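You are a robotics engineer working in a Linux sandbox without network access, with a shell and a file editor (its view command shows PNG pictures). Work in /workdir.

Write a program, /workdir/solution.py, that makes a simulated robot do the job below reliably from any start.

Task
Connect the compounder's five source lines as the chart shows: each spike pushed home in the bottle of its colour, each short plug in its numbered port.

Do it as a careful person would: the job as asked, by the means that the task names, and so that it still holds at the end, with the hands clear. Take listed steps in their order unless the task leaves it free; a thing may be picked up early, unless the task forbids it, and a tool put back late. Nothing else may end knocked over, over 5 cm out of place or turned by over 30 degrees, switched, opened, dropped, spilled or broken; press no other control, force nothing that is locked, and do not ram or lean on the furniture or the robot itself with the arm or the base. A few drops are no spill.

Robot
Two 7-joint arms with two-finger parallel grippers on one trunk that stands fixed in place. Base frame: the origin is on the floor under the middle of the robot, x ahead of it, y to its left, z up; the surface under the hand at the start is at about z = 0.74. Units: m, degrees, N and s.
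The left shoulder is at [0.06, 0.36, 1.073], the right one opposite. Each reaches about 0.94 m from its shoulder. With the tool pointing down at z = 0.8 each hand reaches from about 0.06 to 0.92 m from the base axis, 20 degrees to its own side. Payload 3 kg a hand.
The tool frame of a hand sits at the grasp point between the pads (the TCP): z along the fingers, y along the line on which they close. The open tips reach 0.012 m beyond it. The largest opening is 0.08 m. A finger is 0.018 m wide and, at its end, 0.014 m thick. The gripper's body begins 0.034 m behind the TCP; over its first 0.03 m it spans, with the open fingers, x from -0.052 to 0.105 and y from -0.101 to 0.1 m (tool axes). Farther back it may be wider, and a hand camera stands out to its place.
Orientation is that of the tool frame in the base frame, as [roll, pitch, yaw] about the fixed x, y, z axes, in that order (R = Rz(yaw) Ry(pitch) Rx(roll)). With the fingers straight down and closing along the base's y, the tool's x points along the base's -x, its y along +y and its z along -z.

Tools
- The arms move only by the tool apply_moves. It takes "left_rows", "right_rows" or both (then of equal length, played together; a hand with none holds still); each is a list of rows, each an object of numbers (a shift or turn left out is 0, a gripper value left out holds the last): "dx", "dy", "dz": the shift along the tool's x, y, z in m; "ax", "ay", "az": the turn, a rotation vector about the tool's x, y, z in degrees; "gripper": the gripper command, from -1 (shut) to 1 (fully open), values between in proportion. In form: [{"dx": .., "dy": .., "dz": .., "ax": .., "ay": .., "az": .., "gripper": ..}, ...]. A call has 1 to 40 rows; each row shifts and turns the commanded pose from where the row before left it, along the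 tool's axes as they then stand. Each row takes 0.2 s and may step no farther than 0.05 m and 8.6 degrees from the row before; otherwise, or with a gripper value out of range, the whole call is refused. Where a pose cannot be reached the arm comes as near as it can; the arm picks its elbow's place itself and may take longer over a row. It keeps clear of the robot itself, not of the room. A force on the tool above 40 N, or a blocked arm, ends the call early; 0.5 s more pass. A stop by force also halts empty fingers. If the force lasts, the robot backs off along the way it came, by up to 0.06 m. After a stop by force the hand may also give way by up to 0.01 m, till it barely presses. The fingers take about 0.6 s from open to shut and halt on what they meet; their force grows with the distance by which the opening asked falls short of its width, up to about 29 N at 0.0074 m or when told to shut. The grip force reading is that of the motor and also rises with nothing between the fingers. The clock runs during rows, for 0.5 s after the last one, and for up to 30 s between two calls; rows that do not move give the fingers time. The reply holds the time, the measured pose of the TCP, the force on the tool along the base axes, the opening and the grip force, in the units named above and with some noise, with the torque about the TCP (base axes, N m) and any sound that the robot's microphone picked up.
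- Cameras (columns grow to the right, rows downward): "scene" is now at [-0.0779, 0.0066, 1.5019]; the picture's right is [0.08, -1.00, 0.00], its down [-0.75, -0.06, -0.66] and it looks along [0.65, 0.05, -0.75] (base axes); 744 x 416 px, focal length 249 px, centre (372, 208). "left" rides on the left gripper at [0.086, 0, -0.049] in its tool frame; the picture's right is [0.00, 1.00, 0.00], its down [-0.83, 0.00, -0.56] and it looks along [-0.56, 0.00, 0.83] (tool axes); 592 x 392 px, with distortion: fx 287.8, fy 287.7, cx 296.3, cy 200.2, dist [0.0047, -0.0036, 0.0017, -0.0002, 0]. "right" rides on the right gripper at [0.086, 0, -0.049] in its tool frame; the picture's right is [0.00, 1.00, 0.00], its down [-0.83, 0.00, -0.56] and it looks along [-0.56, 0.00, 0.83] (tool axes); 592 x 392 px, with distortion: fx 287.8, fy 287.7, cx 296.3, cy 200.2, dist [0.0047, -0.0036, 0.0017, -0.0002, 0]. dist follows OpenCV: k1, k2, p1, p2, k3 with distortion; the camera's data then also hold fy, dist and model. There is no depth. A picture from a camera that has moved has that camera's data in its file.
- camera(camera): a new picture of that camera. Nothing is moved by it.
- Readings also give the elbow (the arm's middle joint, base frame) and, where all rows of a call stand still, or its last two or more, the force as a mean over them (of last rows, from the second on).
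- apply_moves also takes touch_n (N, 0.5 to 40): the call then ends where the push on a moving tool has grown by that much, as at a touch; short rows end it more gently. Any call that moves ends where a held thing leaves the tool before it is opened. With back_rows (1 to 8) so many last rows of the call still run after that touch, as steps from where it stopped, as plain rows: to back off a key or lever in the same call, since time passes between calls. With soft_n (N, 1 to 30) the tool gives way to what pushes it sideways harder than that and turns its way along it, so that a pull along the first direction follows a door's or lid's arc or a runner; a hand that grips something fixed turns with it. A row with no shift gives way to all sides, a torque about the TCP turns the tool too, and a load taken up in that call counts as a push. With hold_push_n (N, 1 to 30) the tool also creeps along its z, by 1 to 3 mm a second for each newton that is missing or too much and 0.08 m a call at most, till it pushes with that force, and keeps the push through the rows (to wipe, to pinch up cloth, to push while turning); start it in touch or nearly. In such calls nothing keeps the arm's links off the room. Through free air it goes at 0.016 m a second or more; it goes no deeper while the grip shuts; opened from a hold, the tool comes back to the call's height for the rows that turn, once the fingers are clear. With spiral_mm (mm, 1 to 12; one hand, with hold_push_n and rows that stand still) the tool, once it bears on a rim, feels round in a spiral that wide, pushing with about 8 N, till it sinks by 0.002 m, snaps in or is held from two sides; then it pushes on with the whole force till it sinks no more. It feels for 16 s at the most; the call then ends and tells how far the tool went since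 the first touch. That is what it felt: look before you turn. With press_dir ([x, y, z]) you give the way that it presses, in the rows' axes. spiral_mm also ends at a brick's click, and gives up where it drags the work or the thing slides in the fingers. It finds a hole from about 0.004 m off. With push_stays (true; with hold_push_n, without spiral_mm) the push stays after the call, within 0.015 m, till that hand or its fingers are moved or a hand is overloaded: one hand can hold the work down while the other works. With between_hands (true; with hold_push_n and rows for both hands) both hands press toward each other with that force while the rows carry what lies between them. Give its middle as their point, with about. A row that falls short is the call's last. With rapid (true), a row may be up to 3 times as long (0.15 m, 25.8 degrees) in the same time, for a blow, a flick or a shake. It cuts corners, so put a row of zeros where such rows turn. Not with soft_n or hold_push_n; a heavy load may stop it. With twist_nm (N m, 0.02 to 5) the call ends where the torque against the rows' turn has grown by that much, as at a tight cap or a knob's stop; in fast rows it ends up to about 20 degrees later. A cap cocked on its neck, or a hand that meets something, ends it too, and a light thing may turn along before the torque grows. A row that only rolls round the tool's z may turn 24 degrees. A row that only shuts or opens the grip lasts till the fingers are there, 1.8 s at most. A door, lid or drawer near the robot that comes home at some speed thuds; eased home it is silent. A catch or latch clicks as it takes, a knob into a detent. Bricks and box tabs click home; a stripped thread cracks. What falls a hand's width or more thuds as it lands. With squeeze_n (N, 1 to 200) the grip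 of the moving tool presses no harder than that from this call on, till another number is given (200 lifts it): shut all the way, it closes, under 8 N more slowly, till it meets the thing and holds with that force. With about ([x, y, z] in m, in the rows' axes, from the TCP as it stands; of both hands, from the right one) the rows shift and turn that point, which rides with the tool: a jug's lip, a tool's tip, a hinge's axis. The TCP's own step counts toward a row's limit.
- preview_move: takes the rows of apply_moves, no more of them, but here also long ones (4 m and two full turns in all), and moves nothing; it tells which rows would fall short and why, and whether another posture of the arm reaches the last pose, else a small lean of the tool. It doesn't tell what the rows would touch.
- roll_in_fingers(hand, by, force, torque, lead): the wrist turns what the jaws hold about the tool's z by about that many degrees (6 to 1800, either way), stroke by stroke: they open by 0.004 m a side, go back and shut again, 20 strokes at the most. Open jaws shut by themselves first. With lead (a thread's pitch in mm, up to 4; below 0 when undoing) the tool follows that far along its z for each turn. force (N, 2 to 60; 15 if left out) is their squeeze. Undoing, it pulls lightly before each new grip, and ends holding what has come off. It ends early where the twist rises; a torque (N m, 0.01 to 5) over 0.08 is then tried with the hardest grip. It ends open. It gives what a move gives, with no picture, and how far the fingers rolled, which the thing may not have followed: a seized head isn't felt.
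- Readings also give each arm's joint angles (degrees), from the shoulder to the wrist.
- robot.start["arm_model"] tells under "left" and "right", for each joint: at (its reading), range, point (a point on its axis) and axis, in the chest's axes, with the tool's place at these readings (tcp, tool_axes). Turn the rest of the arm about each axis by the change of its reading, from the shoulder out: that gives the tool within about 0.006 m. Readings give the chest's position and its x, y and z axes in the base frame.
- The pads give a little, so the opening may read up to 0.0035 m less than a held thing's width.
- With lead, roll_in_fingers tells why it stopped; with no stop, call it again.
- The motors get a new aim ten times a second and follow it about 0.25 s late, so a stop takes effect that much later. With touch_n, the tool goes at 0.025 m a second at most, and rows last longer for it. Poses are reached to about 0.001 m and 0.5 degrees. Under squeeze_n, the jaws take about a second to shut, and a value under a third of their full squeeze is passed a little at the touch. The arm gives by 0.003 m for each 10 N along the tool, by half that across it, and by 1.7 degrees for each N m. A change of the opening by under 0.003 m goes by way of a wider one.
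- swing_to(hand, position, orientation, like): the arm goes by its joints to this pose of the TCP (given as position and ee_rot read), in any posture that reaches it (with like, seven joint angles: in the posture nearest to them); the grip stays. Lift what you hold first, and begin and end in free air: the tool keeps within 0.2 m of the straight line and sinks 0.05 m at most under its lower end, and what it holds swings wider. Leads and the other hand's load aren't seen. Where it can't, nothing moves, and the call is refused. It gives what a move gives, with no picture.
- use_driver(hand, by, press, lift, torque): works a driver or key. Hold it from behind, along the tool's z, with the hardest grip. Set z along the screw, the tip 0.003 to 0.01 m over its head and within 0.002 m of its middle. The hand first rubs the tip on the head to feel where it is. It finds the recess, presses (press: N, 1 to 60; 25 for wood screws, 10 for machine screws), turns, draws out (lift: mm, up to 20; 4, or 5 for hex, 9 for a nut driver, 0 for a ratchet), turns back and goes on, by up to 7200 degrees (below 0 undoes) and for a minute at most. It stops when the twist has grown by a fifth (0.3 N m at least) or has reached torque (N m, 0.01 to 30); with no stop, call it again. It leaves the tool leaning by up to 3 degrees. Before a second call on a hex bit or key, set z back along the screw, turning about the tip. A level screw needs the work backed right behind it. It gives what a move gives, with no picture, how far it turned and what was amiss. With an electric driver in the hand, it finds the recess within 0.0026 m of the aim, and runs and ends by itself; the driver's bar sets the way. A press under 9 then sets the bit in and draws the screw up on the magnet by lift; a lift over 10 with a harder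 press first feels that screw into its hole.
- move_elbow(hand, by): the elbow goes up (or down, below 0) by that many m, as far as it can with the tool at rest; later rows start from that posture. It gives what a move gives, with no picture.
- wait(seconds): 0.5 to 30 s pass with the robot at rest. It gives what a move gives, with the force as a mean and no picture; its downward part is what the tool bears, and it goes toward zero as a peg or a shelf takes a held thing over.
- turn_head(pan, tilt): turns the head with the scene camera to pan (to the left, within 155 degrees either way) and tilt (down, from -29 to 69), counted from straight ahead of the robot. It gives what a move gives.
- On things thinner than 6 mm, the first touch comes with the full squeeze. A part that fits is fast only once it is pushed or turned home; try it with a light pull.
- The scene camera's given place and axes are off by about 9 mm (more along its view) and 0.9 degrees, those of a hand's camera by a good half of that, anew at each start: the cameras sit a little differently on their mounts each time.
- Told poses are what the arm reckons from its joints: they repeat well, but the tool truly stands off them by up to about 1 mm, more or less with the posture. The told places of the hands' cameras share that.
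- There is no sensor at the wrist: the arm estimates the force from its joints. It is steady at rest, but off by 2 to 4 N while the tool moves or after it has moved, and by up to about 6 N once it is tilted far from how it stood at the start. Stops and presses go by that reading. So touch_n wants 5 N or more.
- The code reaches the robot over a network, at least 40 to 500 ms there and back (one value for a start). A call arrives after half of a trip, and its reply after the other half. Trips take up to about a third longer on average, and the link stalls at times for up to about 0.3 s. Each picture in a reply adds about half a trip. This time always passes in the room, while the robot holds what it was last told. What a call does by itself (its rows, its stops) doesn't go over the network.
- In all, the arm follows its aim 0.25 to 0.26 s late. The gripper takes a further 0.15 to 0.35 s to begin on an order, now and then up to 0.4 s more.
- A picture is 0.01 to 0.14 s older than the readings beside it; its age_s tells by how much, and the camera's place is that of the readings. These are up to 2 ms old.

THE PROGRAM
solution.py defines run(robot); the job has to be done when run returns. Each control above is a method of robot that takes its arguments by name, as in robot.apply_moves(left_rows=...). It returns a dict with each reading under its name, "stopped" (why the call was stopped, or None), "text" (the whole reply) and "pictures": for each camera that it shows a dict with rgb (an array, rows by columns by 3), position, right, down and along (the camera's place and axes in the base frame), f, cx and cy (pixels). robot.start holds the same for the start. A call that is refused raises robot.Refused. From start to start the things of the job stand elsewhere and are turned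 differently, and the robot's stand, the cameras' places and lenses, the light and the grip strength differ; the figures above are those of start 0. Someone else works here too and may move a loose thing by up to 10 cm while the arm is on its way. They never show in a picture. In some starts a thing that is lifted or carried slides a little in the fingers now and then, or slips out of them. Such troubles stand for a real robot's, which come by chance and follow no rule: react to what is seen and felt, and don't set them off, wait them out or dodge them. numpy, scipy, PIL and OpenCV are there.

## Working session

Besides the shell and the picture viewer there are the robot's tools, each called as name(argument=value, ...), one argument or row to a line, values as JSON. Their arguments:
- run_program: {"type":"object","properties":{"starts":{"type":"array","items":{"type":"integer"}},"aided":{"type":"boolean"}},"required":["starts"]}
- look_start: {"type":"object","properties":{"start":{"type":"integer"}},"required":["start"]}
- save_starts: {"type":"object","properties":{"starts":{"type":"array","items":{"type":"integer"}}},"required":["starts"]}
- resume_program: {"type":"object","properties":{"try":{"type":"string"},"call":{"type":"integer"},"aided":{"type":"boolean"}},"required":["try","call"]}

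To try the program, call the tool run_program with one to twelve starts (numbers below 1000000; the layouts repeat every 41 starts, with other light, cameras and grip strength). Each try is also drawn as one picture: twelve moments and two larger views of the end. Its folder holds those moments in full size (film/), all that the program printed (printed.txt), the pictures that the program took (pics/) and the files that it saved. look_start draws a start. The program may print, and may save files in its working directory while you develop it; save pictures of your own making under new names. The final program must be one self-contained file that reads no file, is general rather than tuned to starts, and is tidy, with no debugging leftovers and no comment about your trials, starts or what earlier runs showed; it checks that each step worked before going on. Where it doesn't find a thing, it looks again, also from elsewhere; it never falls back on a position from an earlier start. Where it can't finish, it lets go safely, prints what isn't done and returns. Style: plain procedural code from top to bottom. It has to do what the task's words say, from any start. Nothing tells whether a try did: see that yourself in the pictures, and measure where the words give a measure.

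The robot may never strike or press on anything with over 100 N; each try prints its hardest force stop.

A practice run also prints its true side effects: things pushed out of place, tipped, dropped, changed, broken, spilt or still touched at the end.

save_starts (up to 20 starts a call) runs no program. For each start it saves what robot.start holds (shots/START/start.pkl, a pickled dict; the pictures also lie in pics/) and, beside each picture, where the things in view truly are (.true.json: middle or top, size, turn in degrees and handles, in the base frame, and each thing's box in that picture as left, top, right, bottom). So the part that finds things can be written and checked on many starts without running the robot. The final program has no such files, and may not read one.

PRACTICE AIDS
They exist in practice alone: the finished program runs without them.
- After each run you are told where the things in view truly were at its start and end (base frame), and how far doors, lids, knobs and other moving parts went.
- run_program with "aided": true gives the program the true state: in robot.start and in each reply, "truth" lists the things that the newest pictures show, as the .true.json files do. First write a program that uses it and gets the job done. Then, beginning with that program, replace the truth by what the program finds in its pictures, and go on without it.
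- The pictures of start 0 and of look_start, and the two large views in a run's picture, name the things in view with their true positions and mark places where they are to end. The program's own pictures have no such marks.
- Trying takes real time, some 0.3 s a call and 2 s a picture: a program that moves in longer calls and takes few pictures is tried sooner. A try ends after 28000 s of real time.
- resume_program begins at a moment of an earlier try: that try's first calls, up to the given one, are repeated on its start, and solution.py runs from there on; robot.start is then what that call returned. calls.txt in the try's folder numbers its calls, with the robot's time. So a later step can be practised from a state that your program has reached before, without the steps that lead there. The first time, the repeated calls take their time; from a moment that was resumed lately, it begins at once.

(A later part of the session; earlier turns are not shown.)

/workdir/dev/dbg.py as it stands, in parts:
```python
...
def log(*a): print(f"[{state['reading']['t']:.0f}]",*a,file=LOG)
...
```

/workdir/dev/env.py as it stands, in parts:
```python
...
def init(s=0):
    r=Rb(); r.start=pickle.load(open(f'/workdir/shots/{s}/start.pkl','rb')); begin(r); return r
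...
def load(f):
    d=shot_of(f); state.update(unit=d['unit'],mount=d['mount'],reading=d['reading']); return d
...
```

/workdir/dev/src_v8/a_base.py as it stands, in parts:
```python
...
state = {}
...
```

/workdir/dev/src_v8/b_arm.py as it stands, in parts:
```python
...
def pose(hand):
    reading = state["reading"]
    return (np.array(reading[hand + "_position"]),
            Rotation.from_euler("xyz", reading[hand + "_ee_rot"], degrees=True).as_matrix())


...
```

```bash
cd /workdir; cat src/d_map.py; cat dev/e34.py; cat dev/su.py; cat dev/t21.py; cat dev/lg.sh
```

```text
# ---------------------------------------------------------------- map of the table

def new_map():
    x, y = np.meshgrid(np.arange(MAP_SHAPE[0]), np.arange(MAP_SHAPE[1]), indexing="ij")
    state.update(
        cells=np.stack([MAP_ORIGIN[0] + x * CELL, MAP_ORIGIN[1] + y * CELL, np.full(MAP_SHAPE, TABLE + 0.003)], -1),
        coloured={colour: np.zeros(MAP_SHAPE, bool) for colour in HUES},
        marked=np.ones(MAP_SHAPE, bool),        # anything but bare table, and all that has not been seen
        tall=np.full(MAP_SHAPE, np.nan),        # 1 where all views agree on a dark thing as high as a hand's body
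        on_table=np.ones(MAP_SHAPE, bool), shots=[], lines={})


def on_map(layer, points):
    """Values of a map layer at points; the map's border stands for all beyond it."""
    cells = np.clip(np.rint((points[..., :2] - MAP_ORIGIN) / CELL).astype(int), 0, np.subtract(MAP_SHAPE, 1))
    return layer[cells[..., 0], cells[..., 1]]


def distance_to(mask):
    return cv2.distanceTransform((~mask).astype(np.uint8), cv2.DIST_L2, cv2.DIST_MASK_5) * CELL


def broad(mask, cells):
    """The parts of a mask that are at least so many cells wide."""
    return cv2.morphologyEx(mask.astype(np.uint8), cv2.MORPH_OPEN, np.ones((cells, cells), np.uint8)) > 0


def table_in_view(hand, shot):
    """1 for the pixels that may show the table, 0 for those of the fingers and the compounder."""
    free = np.zeros(shot["image"].shape[:2], np.float32)
    free[3:-3, 3:-3] = 1.0
    position, orientation = pose(hand)
    gap = opening(hand) / 2 - 0.004
    tips = np.array([[0.011, side, FINGERTIP + 0.002] for side in (-gap, gap)])
    (first, row), (last, _) = project(shot, position + tips @ orientation.T).astype(int)
    free[row:, :first] = free[row:, last:] = 0.0
    for depths, half_width, top in (((-0.001, HOUSING_DEPTH), UNIT_HALF_WIDTH, HOUSING_Z),
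                                    ((HOUSING_DEPTH, UNIT_DEPTH - 0.01), UNIT_HALF_WIDTH - 0.01, CAP_Z + 0.003)):
        corners = on_unit(*np.meshgrid(depths, [-half_width, half_width], [TABLE, top])).reshape(-1, 3)
        cv2.fillConvexPoly(free, cv2.convexHull(np.rint(project(shot, corners)).astype(np.int32)), 0.0)
    return free


def absorb(hand, shot):
    """Enter what the picture that a hand has just taken shows of the table into the map."""
    def in_view(points):
        pixels, offsets = project(shot, points), points - camera_pose(shot)[0]
        steep = np.hypot(offsets[..., 0], offsets[..., 1]) < -1.4 * offsets[..., 2]
        return pixels, steep & (sample(table_in_view(hand, shot), pixels) > 0.99)
    pixels, seen = in_view(state["cells"])
    smooth = cv2.GaussianBlur(shot["image"], (0, 0), 0.7)
    for colour, strength in colour_maps(sample(smooth, pixels), narrower_than=15).items():
        coloured = strength > np.maximum(0.12, 0.45 * cv2.dilate(strength, np.ones((5, 5), np.uint8)))
        state["coloured"][colour][seen] = coloured[seen]
    light = np.log(cv2.GaussianBlur(shot["image"].mean(2), (0, 0), 1.4) + 0.05)
    marked = (np.hypot(*np.gradient(light)) > 0.04) | (chroma(cv2.blur(smooth, (3, 3)))[0] > 0.09)
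    state["marked"][seen] = (sample(marked.astype(np.float32), pixels) > 0.5)[seen]
    state["shots"] = [dict(shot, margin=distance_to(~seen))] + state["shots"][:11]
    pixels, seen = in_view(state["cells"] + 0.055 * UP)
    dark = cv2.erode(sample(smooth.max(2), pixels, 1.0), np.ones((3, 3), np.uint8)) < 0.58
    state["tall"][seen] = np.fmin(state["tall"], dark)[seen]


def find_table_edge():
    """Fit the table's near edge to the first marks on the way from the free table to the robot."""
    x, y = state["cells"][..., 0], state["cells"][..., 1]
    columns = np.abs(y[0]) < 0.4
    edge = np.where(state["marked"] & (x < 0.36), x, 0.0).max(0)[columns]
    fit = least_squares(lambda line: line[0] + line[1] * y[0, columns] - edge, [np.median(edge), 0.0],
                        loss="cauchy", f_scale=0.004)
    state["on_table"] = x > fit.x[0] + fit.x[1] * y + 0.012


def follow_cable(points):
    """Distance along a cable for each of its points, and the middles of the gaps in it."""
    distances = cdist(points, points)
    links = minimum_spanning_tree(distances).toarray()
    graph = np.where(distances < 0.0065, distances, links)
    end = dijkstra(graph, directed=False, indices=0).argmax()
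    first, second = np.nonzero(links > 0.003)
    return dijkstra(graph, directed=False, indices=end), (points[first] + points[second]) / 2


def fit_connector(shot, colour, near):
    """Kind, place and heading of a connector that lies near a point of a picture, or None."""
    cell, half = 0.0005, 0.05
    steps = np.arange(-half, half, cell)
    dx, dy = np.meshgrid(steps, steps)
    origin = at_height(near, AXIS_Z["spike"])
    patch = sample(shot["image"], project(shot, origin + np.stack([dx, dy, 0.0 * dx], -1)))
    strength = cv2.GaussianBlur(colour_maps(patch)[colour], (0, 0), 1.2)
    strength = np.minimum(strength, 0.8 * np.percentile(strength[80:120, 80:120], 75))

    def values(image, poses, ahead, left):
        points = in_base(frames(poses, poses[:, 2]), ahead.ravel(), left.ravel(), 0.0)
        return sample(image, (points[..., :2] + half) / cell)
    ahead, left = np.meshgrid(np.arange(-0.028, 0.021, 0.001), np.arange(-0.012, 0.0121, 0.001))
    half_width = np.select([ahead > BODY / 2, ahead > -BODY / 2, ahead > -BODY / 2 - 0.008],
                           [-1.0, 0.008, 0.0035], 0.002)
    template = cv2.GaussianBlur(np.clip((half_width - np.abs(left)) / 0.001 + 0.5, 0.0, 1.0), (0, 0), 0.8).ravel()
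    template = (template - template.mean()) / np.linalg.norm(template - template.mean())
    best = np.zeros(3)
    for shift, turn, turns in ((0.005, 172.5, 24), (0.002, 9.0, 7), (0.0007, 3.0, 7)):
        shifts = np.linspace(-shift, shift, 5)
        poses = best + np.stack(np.meshgrid(shifts, shifts, np.linspace(-turn, turn, turns)), -1).reshape(-1, 3)
        found = values(strength, poses, ahead, left)
        found -= found.mean(1, keepdims=True)
        scores = found @ template / (np.linalg.norm(found, axis=1) + 1e-6)
        best = poses[scores.argmax()]
    if scores.max() < 0.85:
        return None

    def brightness(aheads, lefts):
        return values(patch.min(2), best[None], *np.meshgrid(aheads, lefts)).reshape(len(lefts), -1)
    flange = np.median(brightness([0.0165, 0.018, 0.0195], np.linspace(-0.007, 0.007, 29)), 0)
    pin = brightness(np.linspace(0.026, 0.034, 5), np.linspace(-0.004, 0.004, 17)).max(0)
    table = brightness([0.02, 0.025, 0.03, 0.035], [-0.013, 0.013])
    white = (np.median(flange) + np.median(pin)) / 2 / np.median(table)
    return "spike" if white > 1.11 else "plug", origin + [best[0], best[1], 0.0], best[2]


def make_out_ends(colour, line):
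    """Note where a line is thick, and the connectors that can be made out there."""
    bulk = cv2.GaussianBlur(line["mask"].astype(np.float32), (0, 0), 2.7)[line["mask"]]
    while bulk.max() > 0.62 and len(line["thick"]) < 4:
        near = line["points"][bulk.argmax()]
        bulk[level_distance(line["points"], near) < 0.019] = 0.0
        line["thick"].append(near)
        shot = next((shot for shot in state["shots"] if on_map(shot["margin"], near) > 0.03), None)
        connector = shot and fit_connector(shot, colour, near)
        if connector:
            line["ends"].setdefault(connector[0], connector[1:])


def trace(colour):
    """The thin thing of a colour on the map that is most like a line, or None.

    Of a line that hangs from its bottle, only a short piece may lie on the table.
    """
    mask, anchor = state["coloured"][colour] & state["on_table"], anchor_of(colour)
    if anchor is not None:
        mask &= np.linalg.norm(state["cells"] - anchor, axis=2) < LINE
    hidden = (gap_to_unit(state["cells"]) < 0.012) & (anchor is None)
    bridged = distance_to(mask) < np.select([hidden, state["marked"]], [0.07, 0.022], 0.008)
    groups = cv2.connectedComponents(bridged.astype(np.uint8))[1]
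    shortest = 0.04 if (colour, "spike") in state["seated"] else 0.12
    lines = []
    for group, size in enumerate(np.bincount(groups[mask])):
        cells = mask & (groups == group) if 2.0 * shortest / CELL < size < 2200 else None
        if cells is not None and state["cells"][cells][:, 0].min() < BACK + 0.04:
            along, gaps = follow_cable(state["cells"][cells])
            if along.max() > max(shortest, size * CELL ** 2 / 0.02):
                lines.append(dict(mask=cells, points=state["cells"][cells], along=along, gaps=gaps, thick=[], ends={}))
                make_out_ends(colour, lines[-1])
    return max(lines, key=lambda line: line["along"].max() + 0.15 * bool(line["ends"]), default=None)


def reach_of(line, exact=False):
    """The cells in which a line, its shadow or the white part of its spike may leave marks."""
    cells = distance_to(line["mask"]) < 0.015
    known = line["ends"].values() if exact else []
    for place, yaw in known:
        ahead, left = in_frame((*place[:2], yaw), state["cells"])
        cells |= np.hypot(ahead - np.clip(ahead, 0.0, TIP["spike"]), left) < 0.02
    for near in line["thick"]:
        if all(level_distance(place, near) > 0.02 for place, _ in known):
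            cells |= level_distance(state["cells"], near) < 0.05
    return cells


def read_map():
    """Trace the lines on the map; all other marks are obstacles."""
    state["lines"] = {colour: line for colour in HUES if (line := trace(colour))}
    obstacles = state["marked"] & state["on_table"]
    for line in state["lines"].values():
        obstacles &= ~reach_of(line, exact=True)
    state["edge_room"] = distance_to(~state["on_table"])
    tall = broad((state["tall"] == 1.0) & (state["edge_room"] > 0.05) & (gap_to_unit(state["cells"]) > 0.07), 9)
    obstacles = broad(obstacles, 2) | tall
    depth, side = in_frame(state["unit"], state["cells"])
    obstacles[(depth > -0.016) & (depth < UNIT_DEPTH + 0.016) & (np.abs(side) < UNIT_HALF_WIDTH + 0.016)] = False
    obstacles |= np.logical_or.accumulate(obstacles & (state["cells"][..., 0] > BACK), 0)
    obstacles |= (depth > 0.0) & (depth < HOUSING_DEPTH) & (np.abs(side) < UNIT_HALF_WIDTH)
    obstacles |= np.hypot(depth - BOTTLE_DEPTH, side - np.clip(side, SLOTS[-1], SLOTS[0])) < PITCH / 2
    state["room"], state["tall_room"] = distance_to(obstacles), distance_to(tall)


def forget(colour):
    """Take a line off the map, as it is about to move."""
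    line = state["lines"].pop(colour, None)
    if line:
        state["marked"] &= ~reach_of(line)
        state["coloured"][colour] &= ~reach_of(line)


def survey(hand, target):
    """Look down on a part of the table and bring the map up to date."""
    offset, along = state["lens"][hand]
    tilts = np.arange(-30.0, 16.0, 5.0)
    places = target - tool(0.0, tilts) @ (0.4 * along + offset)
    if level_distance(target, shoulder(hand)) > 0.72:
        hand = "left" if target[1] > 0.0 else "right"
    usable = downward_posture(hand, places, 0.0, tilts)[1] > 10.0
    use(hand)
    rise(hand, HOVER_Z)
    absorb(hand, look_at(hand, target, 0.4, 0.0, tilts[usable.argmax()], width=0.08))
    read_map()


def survey_round(colour):
    """Fill in the map round a line's connectors, where the fingers have hidden it so far."""
    line = state["lines"][colour]
    x, y, _ = np.mean(line["thick"] or line["points"], 0)
    for ahead in (0.0, 0.08):
        survey(HANDS[int(y < 0.0)], np.array([min(x + ahead, 0.88), y, TABLE]))


def survey_side(hand):
    """Look at the table beside the compounder and in front of it, on a hand's own side."""
    middle = state["unit"][1]
    survey(hand, np.array([0.68, middle + 0.31 * SIDE[hand], TABLE]))
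    survey(hand, np.array([0.38, middle + 0.22 * SIDE[hand], TABLE]))


def survey_table():
    for hand in sorted(HANDS, key=lambda hand: hand != state["hand"]):
        survey_side(hand)
def tell(tag,hand,cam='left'):
    take(cam); T={t['name']:t for t in state['truth']}
    g=lambda n:(T[n]['centre'],T[n].get('yaw'),T[n].get('tilt')) if n in T else None
    log(tag,pose(hand)[0],state['reading'][hand+'_force'],opening(hand),g('phosphate bottle'),g('green line spike'))
    return np.linalg.norm(state['reading'][hand+'_force'])
def run(robot):
    undump(robot,'/workdir/runs/042_start26/d0098held.pkz'); colour='green'; hand='right'
    source = pose(hand)[0]
    move(hand, source + 0.01 * UP, step=0.01)
    out=toward(state['unit'][2]-90); e=on_unit(0.005,-0.15,TABLE); r=level_distance(source,e)
    rise('left',TRAVEL_Z)
    look_at('left',on_unit(0.0,-0.1,TABLE+0.03),0.33,state['unit'][2],35.0)
    slide(hand,e+(r-0.01)*out+0.03*UP,step=0.01); tell('round',hand)
    for a in (30,45,60,78):
        d=np.cos(np.radians(a))*out+np.sin(np.radians(a))*UP
        slide(hand,e+(r-0.01)*d+0.01*UP,step=0.01)
    tell('up',hand)
    for i in range(11):
        ok=slide(hand,pose(hand)[0]+0.03*d,step=0.003)
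        if tell('pull',hand)>35 or not ok: break
    tell('end',hand,'scene')
def setup(robot,run,dump,shot,hand,colour,seated=()):
    undump(robot,f'/workdir/runs/{run}/{dump}')
    d=pickle.load(open(f'/workdir/runs/{run}/s{shot:03d}.pkl','rb'))
    state.update(unit=d['unit'],hand=hand,held='spike',seated=d['seated']); plan_seating()
    yaw=state['level'][hand,colour][0]
    return toward(yaw),level_tool(yaw),toward(yaw+90)
exec(open('/workdir/dev/env.py').read())
init(0)
for r in sys.argv[1:]:
    print(r)
    for hand,ns in (('left',range(2,9)),('right',range(9,16))):
        ds=[load(f'runs/{r}/s{n:03d}.pkl') for n in ns]
        ds=[d for d in ds if d['shot']['camera']==hand]
        state['unit'],state['mount']=ds[5]['unit'],dict(ds[5]['mount'])
        sg=[(d['shot'],find_ports(d['shot'],0.004)) for d in ds[:5]]
        print(hand,state['unit'],(state['mount'][hand]*1e3).round(1),[len(p) for _,p in sg],fit_mount(hand,sg))
        for shot,p in sg:
            print('    ',(project(shot,on_unit(0.0,SLOTS[list(p)],PORT_Z))-list(p.values())).round(1).tolist())
        def misfit(v):
            e=[project(shot,in_base(v[6:9],0.0,SLOTS[list(p)],PORT_Z+v[9]+v[10]*SLOTS[list(p)]),v[:6])-list(p.values()) for shot,p in sg if p]
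            return np.concatenate([np.vstack(e).ravel(),v[:3]/0.015,v[3:6]/0.025,[v[9]/0.01,v[10]/0.05]])
        f=least_squares(misfit,np.r_[state['mount'][hand],state['unit'],0,0],loss='soft_l1',x_scale=[0.001]*8+[0.1,0.001,0.01])
        print('   free tilt',f.x[6:9],(f.x[:6]*1e3).round(1),(f.x[9:]*1e3).round(1),np.sqrt(np.mean(f.fun**2)))
# lg.sh run from to
grep -v -e leave_bottle -e 'hoist ->' -e 'close_on ->' -e 'as was asked' -e "sank.*snap" /workdir/runs/$1/log.txt | sed 's/; the commanded pose is now the measured one//; s/np.float64//; s/array//g' | cut -c1-220 | awk -F'[][]' -v a=${2:-0} -v b=${3:-99999} '$2>=a && $2<=b' | awk '/   shot/{printf "(%s) ",$3; next}{print}'
```

```bash
cd /workdir; ls runs | tail -30; sh dev/lg.sh 056_start75 0 330 | head -80; sh dev/lg.sh 056_start67 0 330 | head -80
```

```text
046_start34
046_start35
046_start36
046_start37
046_start38
046_start39
046_start40
046_start61
046_start62
047_start39
048_start39
049_start39
050_start39
051_start39
052_start39
053_start34
054_start26
055_start26
056_start103
056_start67
056_start75
056_start78
056_start80
056_start82
056_start83
056_start85
056_start87
056_start91
056_start97
056_start99
[4]    elbow left [-10.  -4. -35. 118.  -2.  65. -13.] 1
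(1) (2) (3) (4) (5) (6) (7) (8) (9) (10) (11) (12) (13) (14) (15) [66] work_on blue plug
(16) [74]    grasp right [ 0.5961 -0.4089] -14 0.023 
[81]    closed 0.0135 0.7537
[81]    route [ 0.3535 -0.3071  1.22  ] 117.0 spike at [ 0.3627 -0.3249]
(17) [99]    depth 8.0 [] 0.0134
[108]    pushed blue plug [-0.0007  0.0006 -0.0005] ['heard: snap'] 6
(18) (19) [117]    landed [0.029 0.039] -39 graspable
[117] work_on yellow plug
[117] shift_line yellow plug
(20) [128]    grasp left [0.4265 0.3851] 60 0.022 
[139]    closed 0.0029 0.7539
[139]    cable_route -> (([0.3817, 0.3098, 1.0637]), ([0.3429, 0.0896, 0.77  ]), (-10.0))
(21) (22) [160] work_on yellow plug
[173]    elbow right [-76. -47. 129.  83.  38.  68. -32.] 2
(23) [182]    grasp right [0.3341 0.2954] 80 0.023 
[189]    closed 0.0134 0.7545
[189]    route [ 0.3004 -0.1341  1.22  ] 87.0 spike at [ 0.2994 -0.154 ]
(24) [206]    depth 6.8 [] 0.0134
[214]    pushed yellow plug [ 0.0015  0.0007 -0.0012] ['heard: snap'] 5
(25) (26) [224]    landed [-0.009  0.023] 3 graspable
[224] work_on red plug
(27) [232]    grasp right [ 0.7177 -0.2949] -28 0.023 
[240]    closed 0.0135 0.7536
[240]    route [ 0.3481 -0.2644  1.22  ] 87.0 spike at [ 0.3472 -0.2844]
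(28) [257]    depth 7.0 [] 0.0135
[266]    pushed red plug [-0.0001  0.0008 -0.0011] ['heard: snap'] 6
(29) (30) [274]    landed [ 0.012 -0.028] 3 graspable
[274] work_on purple plug
[274] shift_line purple plug
[280]    elbow right [ -4.  -4. -40. 118.  -3.  65. -13.] 1
(31) [287]    grasp left [0.4912 0.2416] 285 0.022 
[298]    closed 0.0029 0.7541
[298]    cable_route -> (([0.3706, 0.2566, 1.0668]), ([0.5837, 0.3341, 0.77  ]), (290.0))
(32) [318] work_on purple plug
(33) [326]    grasp left [0.4134 0.2201] -158 0.023 
(1) (2) (3) (4) (5) (6) (7) (8) [34]    elbow left [ 17.  -6. -60. 118.  -6.  66. -11.] 1
(9) (10) (11) (12) (13) (14) (15) [61] work_on blue plug
(16) [73]    grasp right [ 0.7398 -0.3161] -12 0.023 
[79]    closed 0.0135 0.7534
[79]    route [ 0.3526 -0.2719  1.22  ] 81.0 spike at [ 0.3495 -0.2916]
(17) [96]    depth 6.5 [] 0.0135
[103]    pushed blue plug [-0.002   0.0005 -0.0011] ['heard: snap'] 5
(18) (19) [112]    landed [-0.002 -0.053] -20 NOT graspable
[112] work_on yellow plug
[112] shift_line yellow plug
(20) [124]    grasp left [0.4303 0.474 ] 270 0.022 
[132]    closed 0.0032 0.7543
[132]    cable_route -> (([0.3617, 0.2898, 1.0656]), ([0.3226, 0.0677, 0.77  ]), (-10.0))
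(21) (22) [154] work_on yellow plug
[164]    elbow right [ 30.  40.  40.  87. -28.  64.  -5.] 2
(23) [169]    grasp right [0.4062 0.25  ] 80 0.023 
[175]    closed 0.0135 0.7536
[175]    route [ 0.3078 -0.0226  1.22  ] 81.0 spike at [ 0.3047 -0.0423]
(24) [191]    depth 6.8 [] 0.0135
[199]    pushed yellow plug [ 0.0013  0.0007 -0.0009] ['heard: snap'] 5
(25) (26) [206]    landed [-0.011 -0.024] 0 graspable
[206] work_on red plug
(27) [215]    grasp right [ 0.8242 -0.2059] 4 0.023 
[221]    closed 0.0135 0.7545
[221]    route [ 0.2991 -0.1622  1.22  ] 66.0 spike at [ 0.291  -0.1805]
(28) [237]    depth 8.0 [] 0.0135
[249]    pushed red plug [ 0.0002  0.0006 -0.001 ] ['heard: snap'] 9
(29) (30) [258]    landed [-0.009 -0.057] -16 graspable
[258] work_on purple plug
[258] shift_line purple plug
[264]    elbow right [ -0.  -4. -44. 118.  -3.  65. -13.] 1
(31) [271]    grasp left [0.4857 0.4015] 255 0.022 
[280]    closed 0.003 0.7542
[280]    cable_route -> (([0.485 , 0.3913, 1.0721]), ([0.3689, 0.5924, 0.77  ]), (210.0))
(32) [300] work_on purple plug
(33) [305]    grasp left [0.4309 0.3959] -62 0.023 
[311]    closed 0.0138 0.7538
[311]    route [0.3505 0.3042 1.22  ] -85.0 spike at [0.3488 0.3242]
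(34) [325]    depth 6.5 [] 0.0138
```

```bash
cd /workdir; sh dev/lg.sh 056_start75 330 520 | head -80; echo; sh dev/lg.sh 056_start67 326 620 | head -90; python dev/t21.py 056_start67 056_start75; ls runs/056_start75/*.pkz | head -20; head -3 runs/056_start75/calls.txt; wc -l runs/056_start75/calls.txt
```

```text
[332]    closed 0.0134 0.7541
[332]    route [0.3458 0.2026 1.22  ] -78.0 spike at [0.3415 0.2221]
(34) [349]    depth 8.2 [] 0.0134
[357]    pushed purple plug [-0.001   0.0014 -0.0007] ['heard: snap'] 5
(35) (36) [364]    landed [0.011 0.011] -8 graspable
[364] work_on green plug
[364] free_line green
(37) [379]    grasp right [ 0.75   -0.1561] 135 0.032 
[390]    closed 0.0022 0.7535
[390]    freeing_goal -> (([ 0.606, -0.13 ,  0.743]), ([ 0.6728, -0.3794,  0.784 ]))
[396]    cable_route -> (([ 0.7094, -0.3166,  1.1461]), ([ 0.4218, -0.4213,  0.77  ]), (110.0))
[396] pull_from_under right [ 0.606 -0.13   0.743]
[423]    ! row 16 (right hand): the force on the tool passed its limit at 45 N (the readings are from [] [ 0.6619 -0.1865  1.1744] [0.2, -0.1, -0.6]
[423]   FAIL in pull_from_under Setback the right hand was stopped on its way [ 0.6619 -0.1865  1.1744] [  -7.    13.4   26.6   87.4   -6.3   80.9 -115.3] 0.0022
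[423]   SETBACK in work_on ('green', 'plug')
[423] tidy_up
[434] check_seats
(38) [439]    housing 0.20 [ 6.2 -5.8] 2.0
[439]    housing 0.99 [ 16.3 -13.6] 6.0
[439] survey_table
(39) (40) (41) (42) [460] work_on green plug
[460] shift_line green plug
(43) (44) [487]    grasp right [ 0.7363 -0.2451] 15 0.022 
[497]    closed 0.0026 0.7536
[497]    cable_route -> (([ 0.6877, -0.3264,  1.2098]), ([ 0.4044, -0.0887,  0.77  ]), (500.0))

[342]    pushed purple plug [-0.0017  0.0054  0.0005] ['heard: snap'] 14
[349]    elbow left [-111.   -7.   64.  117.    6.   66.  -20.] 1
(35) (36) [358]    landed [-0.023 -0.01 ] -11 graspable
[358] work_on green plug
[358] free_line green
(37) [370]    grasp right [ 0.7127 -0.1112] 150 0.022 
[378]    closed 0.0027 0.7515
[378]    freeing_goal -> (([ 0.592, -0.032,  0.743]), ([ 0.6145, -0.2887,  0.784 ]))
[383]    cable_route -> (([ 0.7094, -0.2166,  1.1417]), ([ 0.4259, -0.3198,  0.77  ]), (110.0))
[383] pull_from_under right [ 0.592 -0.032  0.743]
[408]    ! row 10 (right hand): the force on the tool passed its limit at 40 N (the readings are from [] [ 0.6324 -0.1041  1.1435] [1.3, 0.7, 1.1]
[408]   FAIL in pull_from_under Setback the right hand was stopped on its way [ 0.6324 -0.1041  1.1435] [  -1.8   13.3   29.4   92.5   -7.2   75.7 -121.6] 0.0027
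[408]   SETBACK in work_on ('green', 'plug')
[408] tidy_up
[418] check_seats
(38) [423]    housing 0.26 [ 5.9 -6.1] -1.0
[423]    housing 0.99 [ 11.6 -12.5] 5.0
[423] survey_table
(39) (40) (41) (42) [444] work_on green plug
(43) [458]    grasp right [ 0.6959 -0.1564] -44 0.023 
[464]    closed 0.0135 0.7532
[464]    route [ 0.3638 -0.1069  1.22  ] 26.0 spike at [ 0.3459 -0.1157]
(44) [482]    depth 7.2 [] 0.0135
[494]    pushed green plug [-0.0012 -0.0002  0.0032] ['heard: snap'] 9
(45) (46) [503]    landed [-0.056  0.034] -76 graspable
[503] work_on green spike
(47) [510]    grasp right [ 0.41  -0.121] 130 0.025  risk 0.0
[517]    closed 0.0143 0.7533
(48) [522]    housing 0.96 [ 0.  -0.8] 0.0
(49) [530]    depth 8.0 [] 0.014
[530]    pivot -12.5 []
[539]    pushed green spike [-0.0008 -0.0004  0.0044] ['heard: snap'] 6
(50) [540]    gap green -0.20
(51) [566] work_on purple spike
(52) [572]    grasp right [0.365  0.2965] 96 0.025  risk 0.0
[578]    closed 0.0157 0.7541
(53) [582]    housing 0.85 [ 0.7 -0.8] -0.5
(54) [590]    depth 6.2 [] 0.0157
[590]    pivot -0.5 []
[600]    pushed purple spike [-0.0002 -0.0011  0.0006] ['heard: snap'] 6
(55) [602]    gap purple 0.05
056_start67
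left [0.5625 0.1178 4.8839] [ 4.4  1.8  2.6 12.2 -9.1 10. ] [5, 5, 5, 5, 5] 0.4272645979453645
     [[0.4, 0.1], [-0.0, -0.2], [0.0, -0.2], [-0.1, -0.3], [-0.2, -0.5]]
     [[-0.3, -0.4], [-0.1, -0.5], [0.0, -0.2], [-0.2, -0.1], [-0.1, -0.1]]
     [[-0.2, 0.6], [0.1, 0.6], [0.4, 0.7], [0.6, 0.7], [1.1, 1.1]]
     [[0.2, 0.7], [0.0, 0.2], [-0.3, -0.2], [-0.2, -0.7], [-0.2, -1.5]]
     [[-0.5, -0.3], [-0.1, -0.0], [-0.1, -0.0], [-0.1, 0.2], [0.1, 0.2]]
   free tilt [0.5625 0.1178 4.8505] [ 4.5 -0.3  4.3 11.1 -9.5  9. ] [-2.6 -2.7] 0.32564650458970407
right [0.5612 0.1202 6.1111] [ 2.  -0.7  1.5  1.8  4.6  5.6] [5, 5, 5, 5, 5] 0.2696160124518834
     [[-0.0, 0.5], [0.1, 0.3], [0.0, 0.3], [0.2, 0.3], [0.4, 0.3]]
     [[-0.2, 0.5], [-0.2, 0.4], [-0.2, 0.1], [-0.1, 0.1], [-0.0, -0.2]]
     [[0.7, -0.3], [0.3, -0.4], [0.0, -0.4], [0.1, -0.4], [-0.3, -0.1]]
     [[-0.5, -0.5], [-0.3, -0.2], [-0.3, 0.0], [-0.1, 0.2], [0.3, 0.4]]
     [[0.3, -0.2], [0.0, -0.2], [0.1, -0.2], [-0.2, -0.2], [-0.1, -0.3]]
   free tilt [0.5613 0.1201 6.1487] [1.8 1.1 0.1 2.2 5.1 5.2] [2.2 0.3] 0.17453756935599038
056_start75
left [ 0.5612  0.0156 12.4536] [-9.4  1.1  1.5 -6.9  3.6  3.7] [5, 5, 5, 5, 5] 0.290321541002458
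     [[0.0, 0.5], [-0.1, 0.5], [0.1, 0.5], [0.1, 0.6], [0.2, 0.6]]
     [[-0.3, 0.3], [-0.3, 0.3], [-0.0, -0.1], [0.1, -0.2], [0.2, -0.2]]
     [[0.4, -0.1], [0.1, -0.1], [0.1, -0.0], [0.1, -0.4], [0.1, -0.3]]
     [[0.0, 0.0], [-0.1, 0.2], [0.1, 0.1], [-0.2, 0.1], [0.1, 0.3]]
     [[-0.1, -0.2], [-0.1, -0.4], [-0.3, -0.4], [-0.2, -0.6], [-0.4, -0.6]]
   free tilt [ 0.561   0.0157 12.3975] [-9.2  3.   0.1 -5.8  2.9  1.8] [ 2.2 -4.3] 0.1643223197391141
right [ 0.5601  0.0164 12.3541] [ 4.4  3.9 -9.7 -5.  -0.3 -3.7] [5, 5, 5, 5, 5] 0.14722079501843166
     [[0.0, 0.0], [0.0, 0.2], [0.0, 0.2], [-0.0, 0.2], [0.1, 0.3]]
     [[-0.0, 0.0], [-0.0, 0.0], [-0.0, 0.0], [-0.0, 0.0], [0.2, -0.1]]
     [[0.0, 0.0], [0.0, 0.0], [0.0, 0.0], [0.0, 0.0], [0.1, -0.3]]
     [[0.0, 0.0], [0.0, 0.0], [0.0, 0.0], [0.0, 0.0], [0.0, 0.0]]
     [[-0.0, 0.0], [-0.0, -0.2], [0.0, -0.2], [-0.3, -0.2], [-0.2, -0.2]]
   free tilt [ 0.5601  0.0164 12.3488] [  4.5   4.3 -10.1  -4.8  -0.5  -4.7] [ 0.6 -1.7] 0.1321503120483121
runs/056_start75/d0066.pkz
runs/056_start75/d0117.pkz
runs/056_start75/d0160.pkz
runs/056_start75/d0224.pkz
runs/056_start75/d0274.pkz
runs/056_start75/d0317.pkz
runs/056_start75/d0364.pkz
runs/056_start75/d0459.pkz
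runs/056_start75/d0525.pkz
runs/056_start75/d0554.pkz
runs/056_start75/d0595.pkz
runs/056_start75/d0636.pkz
runs/056_start75/d0696.pkz
runs/056_start75/d0772.pkz
runs/056_start75/d0867.pkz
runs/056_start75/d0947.pkz
runs/056_start75/d0981.pkz
runs/056_start75/d1049.pkz
runs/056_start75/d1104.pkz
runs/056_start75/d1149.pkz
1 4.3 s apply_moves
2 7.0 s swing_to
3 8.0 s apply_moves
660 runs/056_start75/calls.txt
```

```bash
cd /workdir; sh dev/lg.sh 056_start67 603 860 | head -70; ls runs/056_start67 | grep -v -e '^s[0-9]' -e '^m[0-9]' -e pkz; ls shots | head -50 | tr '\n' ' '; python - <<'E'
import json,glob
for s in (26,34,67,75):
    for f in glob.glob(f'/workdir/shots/{s}/**/*scene.true.json',recursive=True):
        d=json.load(open(f)); 
        L=d if isinstance(d,list) else d.get('things',d)
        for t in L:
            if 'compounder' in t['name']: print(s,t)
E
```

```text
(56) [628] work_on red spike
[641]    elbow left [ 23.   8.  47. 130.  -8.  46. -62.] 2
(57) [646]    grasp left [ 0.2487 -0.1402] -140 0.025  risk 0.0
[652]    closed 0.0157 0.7544
(58) [658]    housing 0.91 [-1.5 -2.2] 0.0
(59) [668]    depth 6.8 [] 0.0157
[668]    pivot -0.5 []
[690]   FAIL in work_on Setback the red spike did not go in [0.6704 0.2392 0.901 ] [  85.8   62.   -64.7  125.9 -129.8   39.7   22.5] 0.0157
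[690]   SETBACK in work_on ('red', 'spike')
[690] tidy_up
[727] check_seats
(60) [728]    housing 0.97 [ 0.8 -0.7] 0.0
[728] survey_table
(61) (62) (63) (64) [747] work_on red spike
[747] shift_line red spike
[752]    elbow right [ -9.  -4. -35. 118.  -2.  65. -13.] 1
(65) [760]    grasp left [0.4175 0.1809] 45 0.022 
[769]    closed 0.003 0.7544
[769]    cable_route -> (([0.375 , 0.1113, 0.93  ]), ([0.42  , 0.1893, 0.77  ]), (420.0))
(66) [782] work_on red spike
[782] shift_line red spike
(67) (68) (69) (70) [802]    grasp left [0.4309 0.184 ] 45 0.022 
[807]   FAIL in shift_line Setback a finger came down on something beside the red cable [0.4316 0.1842 0.759 ] [ 15.3  21.9   6.1 150.8 -17.8   7.4  83.5] 0.0219
[807]   SETBACK in work_on ('red', 'spike')
[807] tidy_up
[810] check_seats
(71) [812]    housing 0.97 [ 0.7 -0. ] -0.5
[812] survey_table
(72) (73) (74) (75) [829] work_on blue spike
[839]    elbow left [ 42.  29.  31.  99. -17.  57. -56.] 2
(76) [844]    grasp left [ 0.3044 -0.2611] -136 0.025  risk 0.0
[850]    closed 0.0157 0.7541
(77) [856]    housing 0.90 [ 0.7 -3. ] -0.5
calls.txt
film
film.png
log.txt
pics
printed.txt
solution.py
0 1 10 11 12 13 14 15 16 17 18 19 2 20 21 22 23 24 25 26 27 28 29 3 30 4 5 6 7 8 9 
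```

save_starts(
  starts=[67],
)

```text
shots/67: start.pkl, pics/000_scene.true.json, pics/000_right.true.json, pics/000_left.true.json
```

```bash
cd /workdir; python - <<'E'
import json,glob
for s in (26,67):
    for f in glob.glob(f'/workdir/shots/{s}/**/*scene.true.json',recursive=True):
        d=json.load(open(f))
        L=d if isinstance(d,list) else d.get('things',d)
        for t in L:
            if 'line' not in t['name']: print(s,{k:v for k,v in t.items() if k!='box'})
E
cat dev/env.py; for r in runs/056_*; do echo $r; grep -e pushed -e '   grasp ' $r/log.txt | awk '/grasp/{h=$3} /pushed/{printf "%s:%s%s %s | ", substr(h,1,1), substr($4,1,2), $6=="" ? "" : "", $0~/x/?"":""; }' >/dev/null; python - $r <<'E'
import sys,re
h=None;o={'left':[],'right':[]}
for l in open(sys.argv[1]+'/log.txt'):
    m=re.search(r'grasp (left|right)',l)
    if m:h=m[1]
    m=re.search(r'pushed (\w+) (\w+) \[(.*?)\].* (\d+)$',l)
    if m: v=[float(x)*1e3 for x in m[3].split()]; o[h].append(f"{m[2][0]}{v[1]:+.1f}/{v[2]:+.1f}({m[4]})")
for h in o: print('   ',h,' '.join(o[h]))
E
done
```

```text
26 {'name': 'potassium bottle', 'centre': [0.672, 0.249, 0.814], 'size': [0.044, 0.044, 0.104], 'yaw': -83.0, 'tilt': 0, 'foot_top_z': [0.762, 0.866]}
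67 {'name': 'phosphate bottle', 'centre': [0.698, 0.022, 0.815], 'size': [0.044, 0.044, 0.104], 'yaw': -83.0, 'tilt': 0, 'foot_top_z': [0.763, 0.867]}
import glob,pickle,sys,time
exec(''.join(open(f).read() for f in sorted(glob.glob('/workdir/src/*.py'))))
np.set_printoptions(precision=4,suppress=True,linewidth=200)
class Rb: pass
def init(s=0):
    r=Rb(); r.start=pickle.load(open(f'/workdir/shots/{s}/start.pkl','rb')); begin(r); return r
def u8(im): return np.clip(im*125,0,255).astype(np.uint8)
def grid(ims,cols,out,scale=1):
    H=max(i.shape[0] for i in ims);W=max(i.shape[1] for i in ims)
    ims=[np.pad(i,((0,H-i.shape[0]+2),(0,W-i.shape[1]+2),(0,0))) for i in ims]
    while len(ims)%cols: ims.append(ims[0]*0)
    g=np.vstack([np.hstack(ims[i:i+cols]) for i in range(0,len(ims),cols)])
    cv2.imwrite(out,cv2.resize(g,None,fx=scale,fy=scale,interpolation=cv2.INTER_AREA)[:,:,::-1])
def shot_of(f):
    d=pickle.load(open(f,'rb')); d['shot']=balanced(d['shot']); return d
DEBUG=[]
def load(f):
    d=shot_of(f); state.update(unit=d['unit'],mount=d['mount'],reading=d['reading']); return d
COL=dict(red=(255,0,0),yellow=(255,220,0),green=(0,200,0),blue=(40,90,255),purple=(200,0,255))
def mapview():
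    im=np.full(MAP_SHAPE+(3,),150,np.uint8); im[state['marked']]=120; im[state['room']==0]=40; im[~state['on_table']]=(110,80,60)
    for c in HUES: im[state['coloured'][c]]=np.array(COL[c])//2
    px=lambda p:(int(round((p[1]-MAP_ORIGIN[1])/CELL)),int(round((p[0]-MAP_ORIGIN[0])/CELL)))
    for c,l in state['lines'].items():
        im[l['mask']]=COL[c]
    for c,l in state['lines'].items():
        for k,(p,h) in l['ends'].items(): cv2.line(im,px(p),px(p+0.04*toward(h)),(255,255,255) if k=='spike' else (0,0,0),2)
    return im
def survey_offline(s):
    fs=sorted(glob.glob(f'/workdir/runs/017_start{s}/s*.pkl')); new_map(); T={}
    for i in (7,6,14,13):
        d=load(fs[i]); absorb(d['shot']['camera'],d['shot']); T.update({t['name']:t for t in d['truth']})
    find_table_edge(); read_map(); return T
LAY=(0,1,2,4,5,6,9,10,16,17,18,19)
runs/056_start103
    left p+1.2/-2.0(7) p+1.2/+0.3(5) p+1.2/-0.2(5) s-0.4/+1.4(5) s-0.6/+0.2(6) s-0.6/+0.8(5)
    right p+0.3/-1.2(6) p+0.5/-0.8(5) s-0.3/+0.2(5) s-0.4/-0.5(5)
runs/056_start67
    left p+5.4/+0.5(14) p+4.4/+1.2(6)
    right p+0.5/-1.1(5) p+0.7/-0.9(5) p+0.6/-1.0(9) p-0.2/+3.2(9) s-0.4/+4.4(6) s-1.1/+0.6(6) s-0.6/+0.5(6)
runs/056_start75
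    left p+1.4/-0.7(5) s-1.4/+1.3(7) s-0.8/+1.4(9) s-1.4/+0.4(6)
    right p+0.6/-0.5(6) p+0.7/-1.2(5) p+0.8/-1.1(6) p+0.8/+1.0(5) s-0.2/-0.4(23)
runs/056_start78
    left p-0.6/-2.0(8) p-0.7/-1.3(6) p-0.7/-1.1(5) s+0.4/-0.3(6) s+0.4/+0.9(6)
    right p-0.6/-0.5(6) p-0.7/-0.7(5) s+0.0/-1.4(20) s+0.1/-1.0(6) s+0.6/-0.8(5)
runs/056_start80
    left p-1.0/-1.4(6) p-1.4/-1.3(6) p-1.1/-1.0(5) s+0.9/+0.7(6) s+0.9/+0.8(6) s+0.9/-0.4(7)
    right p-1.0/-0.0(5) p-1.0/-0.7(5) s+0.7/+0.4(7) s-0.2/-0.1(5)
runs/056_start82
    left p-1.7/-1.1(5) p-1.3/-0.7(6) p-1.3/-0.4(5) s+0.5/+2.5(9) s+0.2/-0.2(7)
    right p-0.4/-0.9(5) p-0.6/-0.9(5) s+0.0/-0.2(5) s+0.1/-0.3(5) s+0.2/-1.3(5)
runs/056_start83
    left p-0.6/+0.1(6) p-0.7/+0.5(9) s-0.5/+0.6(6) s-0.1/+0.8(5) s-0.3/+0.2(7)
    right p-0.8/-0.8(5) p-0.6/-0.4(6) p-0.4/-0.1(5) s+0.3/+0.7(6) s-0.1/+0.9(6)
runs/056_start85
    left p+1.0/-1.0(6) p+1.2/+0.8(6) s-1.2/+0.1(6) s-1.1/+0.8(6)
    right p+0.3/-1.4(6) p+0.2/-0.4(6) p-0.2/+0.1(6) s-0.3/-0.1(7) s-0.3/+0.1(6) s-0.9/-0.4(24)
runs/056_start87
    left p-1.1/-0.6(6) p-1.0/+1.2(6) p-0.5/+1.0(6) s+1.1/+0.6(5) s+0.9/+4.4(26) s+0.6/+0.1(5)
    right p-0.5/-0.3(5) p-0.5/-0.8(5) s+0.4/+0.8(6) s-0.2/+0.5(24)
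runs/056_start91
    left p+0.7/+0.3(6) p+0.5/-0.5(6) p+1.1/+1.4(6) s+0.1/+0.9(6) s-0.1/+0.5(6) s-0.3/+1.5(6)
    right p+1.0/-0.8(6) p+0.7/-0.2(5) s-1.0/+1.2(5) s-0.8/+0.1(6)
runs/056_start97
    left p+1.2/-1.1(7) p+0.8/-1.1(5) s+0.1/+2.0(6) s-0.3/+0.8(6) s-0.3/+1.0(6)
    right p+0.8/-0.6(5) p+0.8/-1.0(5) p+0.7/-1.4(5) s-0.1/+2.5(6) s-0.1/-0.6(6) p+0.3/+1.7(12)
runs/056_start99
    left p+1.8/+0.2(6) p+1.8/+0.8(6) p+1.7/+1.1(5) s-1.0/-0.4(5) s-0.9/+0.3(6)
    right p+0.4/+0.1(6) p-0.7/-0.7(6) s-0.2/-0.6(6) s-0.2/-0.9(7) s-0.2/+0.3(6)
```

```bash
cd /workdir; cat > dev/t22.py <<'E'
exec(open('/workdir/dev/env.py').read())
init(0)
for r in sorted(glob.glob('runs/056_*')):
    print(r)
    for hand,ns in (('left',range(2,7)),('right',range(9,14))):
        out=[]
        for n in ns:
            d=load(f'{r}/s{n:03d}.pkl'); s=d['shot']
            if s['camera']!=hand: continue
            p,o=pose(hand); off,al=state['lens'][hand]
            ax=np.array([s['right'],s['down'],s['along']]).T
            t=np.array([[0,1,0],[-al[2],0,al[0]],al]).T
            rv=Rotation.from_matrix((o@t).T@ax).as_rotvec(degrees=True)
            out.append(f"{np.linalg.norm(p+o@off-s['position'])*1e3:.1f}/{np.linalg.norm(rv):.2f}/{s.get('age_s',-1):.2f}")
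        print('  ',hand,out)
E
python dev/t22.py
```

```text
runs/056_start103
   left ['1.5/0.14/0.08', '2.7/0.10/0.09', '2.0/0.15/0.07', '1.1/0.10/0.08', '1.4/0.17/0.08']
   right ['0.8/0.14/0.08', '1.0/0.15/0.09', '1.1/0.03/0.09', '0.6/0.11/0.07', '1.3/0.13/0.08']
runs/056_start67
   left ['2.3/0.10/0.03', '3.0/0.10/0.04', '2.3/0.04/0.03', '1.3/0.14/0.03', '2.1/0.08/0.03']
   right ['1.2/0.05/0.04', '1.1/0.12/0.04', '1.3/0.08/0.04', '0.9/0.19/0.05', '1.1/0.07/0.05']
runs/056_start75
   left ['2.2/0.30/0.03', '3.3/0.12/0.03', '3.4/0.17/0.04', '1.8/0.17/0.04', '3.2/0.12/0.03']
   right ['1.3/0.12/0.04', '0.9/0.06/0.05', '1.2/0.17/0.05', '0.9/0.12/0.02', '1.5/0.11/0.04']
runs/056_start78
   left ['3.0/0.14/0.04', '2.0/0.16/0.04', '2.7/0.35/0.04', '2.9/0.28/0.05', '2.7/0.07/0.03']
   right ['1.0/0.13/0.03', '1.0/0.09/0.04', '1.1/0.38/0.03', '1.2/0.33/0.04', '0.8/0.18/0.04']
runs/056_start80
   left ['0.2/0.11/0.05', '0.7/0.11/0.03', '1.1/0.22/0.05', '2.0/0.27/0.04', '1.2/0.06/0.05']
   right ['0.4/0.08/0.03', '0.7/0.12/0.02', '1.6/0.23/0.04', '0.8/0.19/0.04', '0.8/0.08/0.02']
runs/056_start82
   left ['1.7/0.07/0.10', '0.7/0.15/0.09', '1.3/0.18/0.07', '2.0/0.10/0.07', '1.7/0.16/0.09']
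   right ['0.5/0.09/0.10', '1.1/0.20/0.09', '0.3/0.29/0.10', '0.9/0.15/0.09', '0.7/0.10/0.08']
runs/056_start83
   left ['1.1/0.16/0.04', '1.0/0.20/0.01', '0.7/0.13/0.03', '1.6/0.14/0.03', '1.0/0.08/0.02']
   right ['0.5/0.19/0.04', '0.7/0.18/0.03', '0.8/0.27/0.02', '0.4/0.24/0.04', '0.8/0.13/0.05']
runs/056_start85
   left ['2.8/0.08/0.10', '3.3/0.11/0.08', '3.2/0.22/0.10', '2.9/0.07/0.08']
   right ['1.3/0.10/0.09', '1.6/0.15/0.08', '1.7/0.10/0.09', '0.8/0.16/0.08']
runs/056_start87
   left ['0.9/0.13/0.09', '0.8/0.17/0.07', '1.0/0.12/0.10', '2.1/0.12/0.08', '0.7/0.18/0.10']
   right ['0.5/0.21/0.08', '1.0/0.10/0.08', '0.5/0.24/0.09', '0.5/0.17/0.08', '0.5/0.22/0.09']
runs/056_start91
   left ['2.6/0.02/0.10', '3.1/0.02/0.11', '3.1/0.08/0.09', '2.5/0.10/0.10', '3.4/0.10/0.09']
   right ['2.3/0.16/0.11', '1.5/0.16/0.10', '1.2/0.28/0.10', '0.7/0.29/0.08', '1.3/0.15/0.09']
runs/056_start97
   left ['2.0/0.07/0.08', '2.6/0.10/0.09', '2.3/0.19/0.10', '1.2/0.15/0.07', '2.5/0.15/0.09']
   right ['1.7/0.12/0.07', '1.3/0.13/0.07', '0.9/0.24/0.08', '0.6/0.18/0.09', '1.3/0.13/0.07']
runs/056_start99
   left ['1.8/0.18/0.04', '2.5/0.10/0.02', '2.4/0.12/0.02', '1.7/0.15/0.02', '2.4/0.16/0.01']
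   right ['0.9/0.09/0.03', '1.5/0.12/0.05', '1.2/0.12/0.05', '0.4/0.15/0.04', '0.3/0.06/0.03']
```

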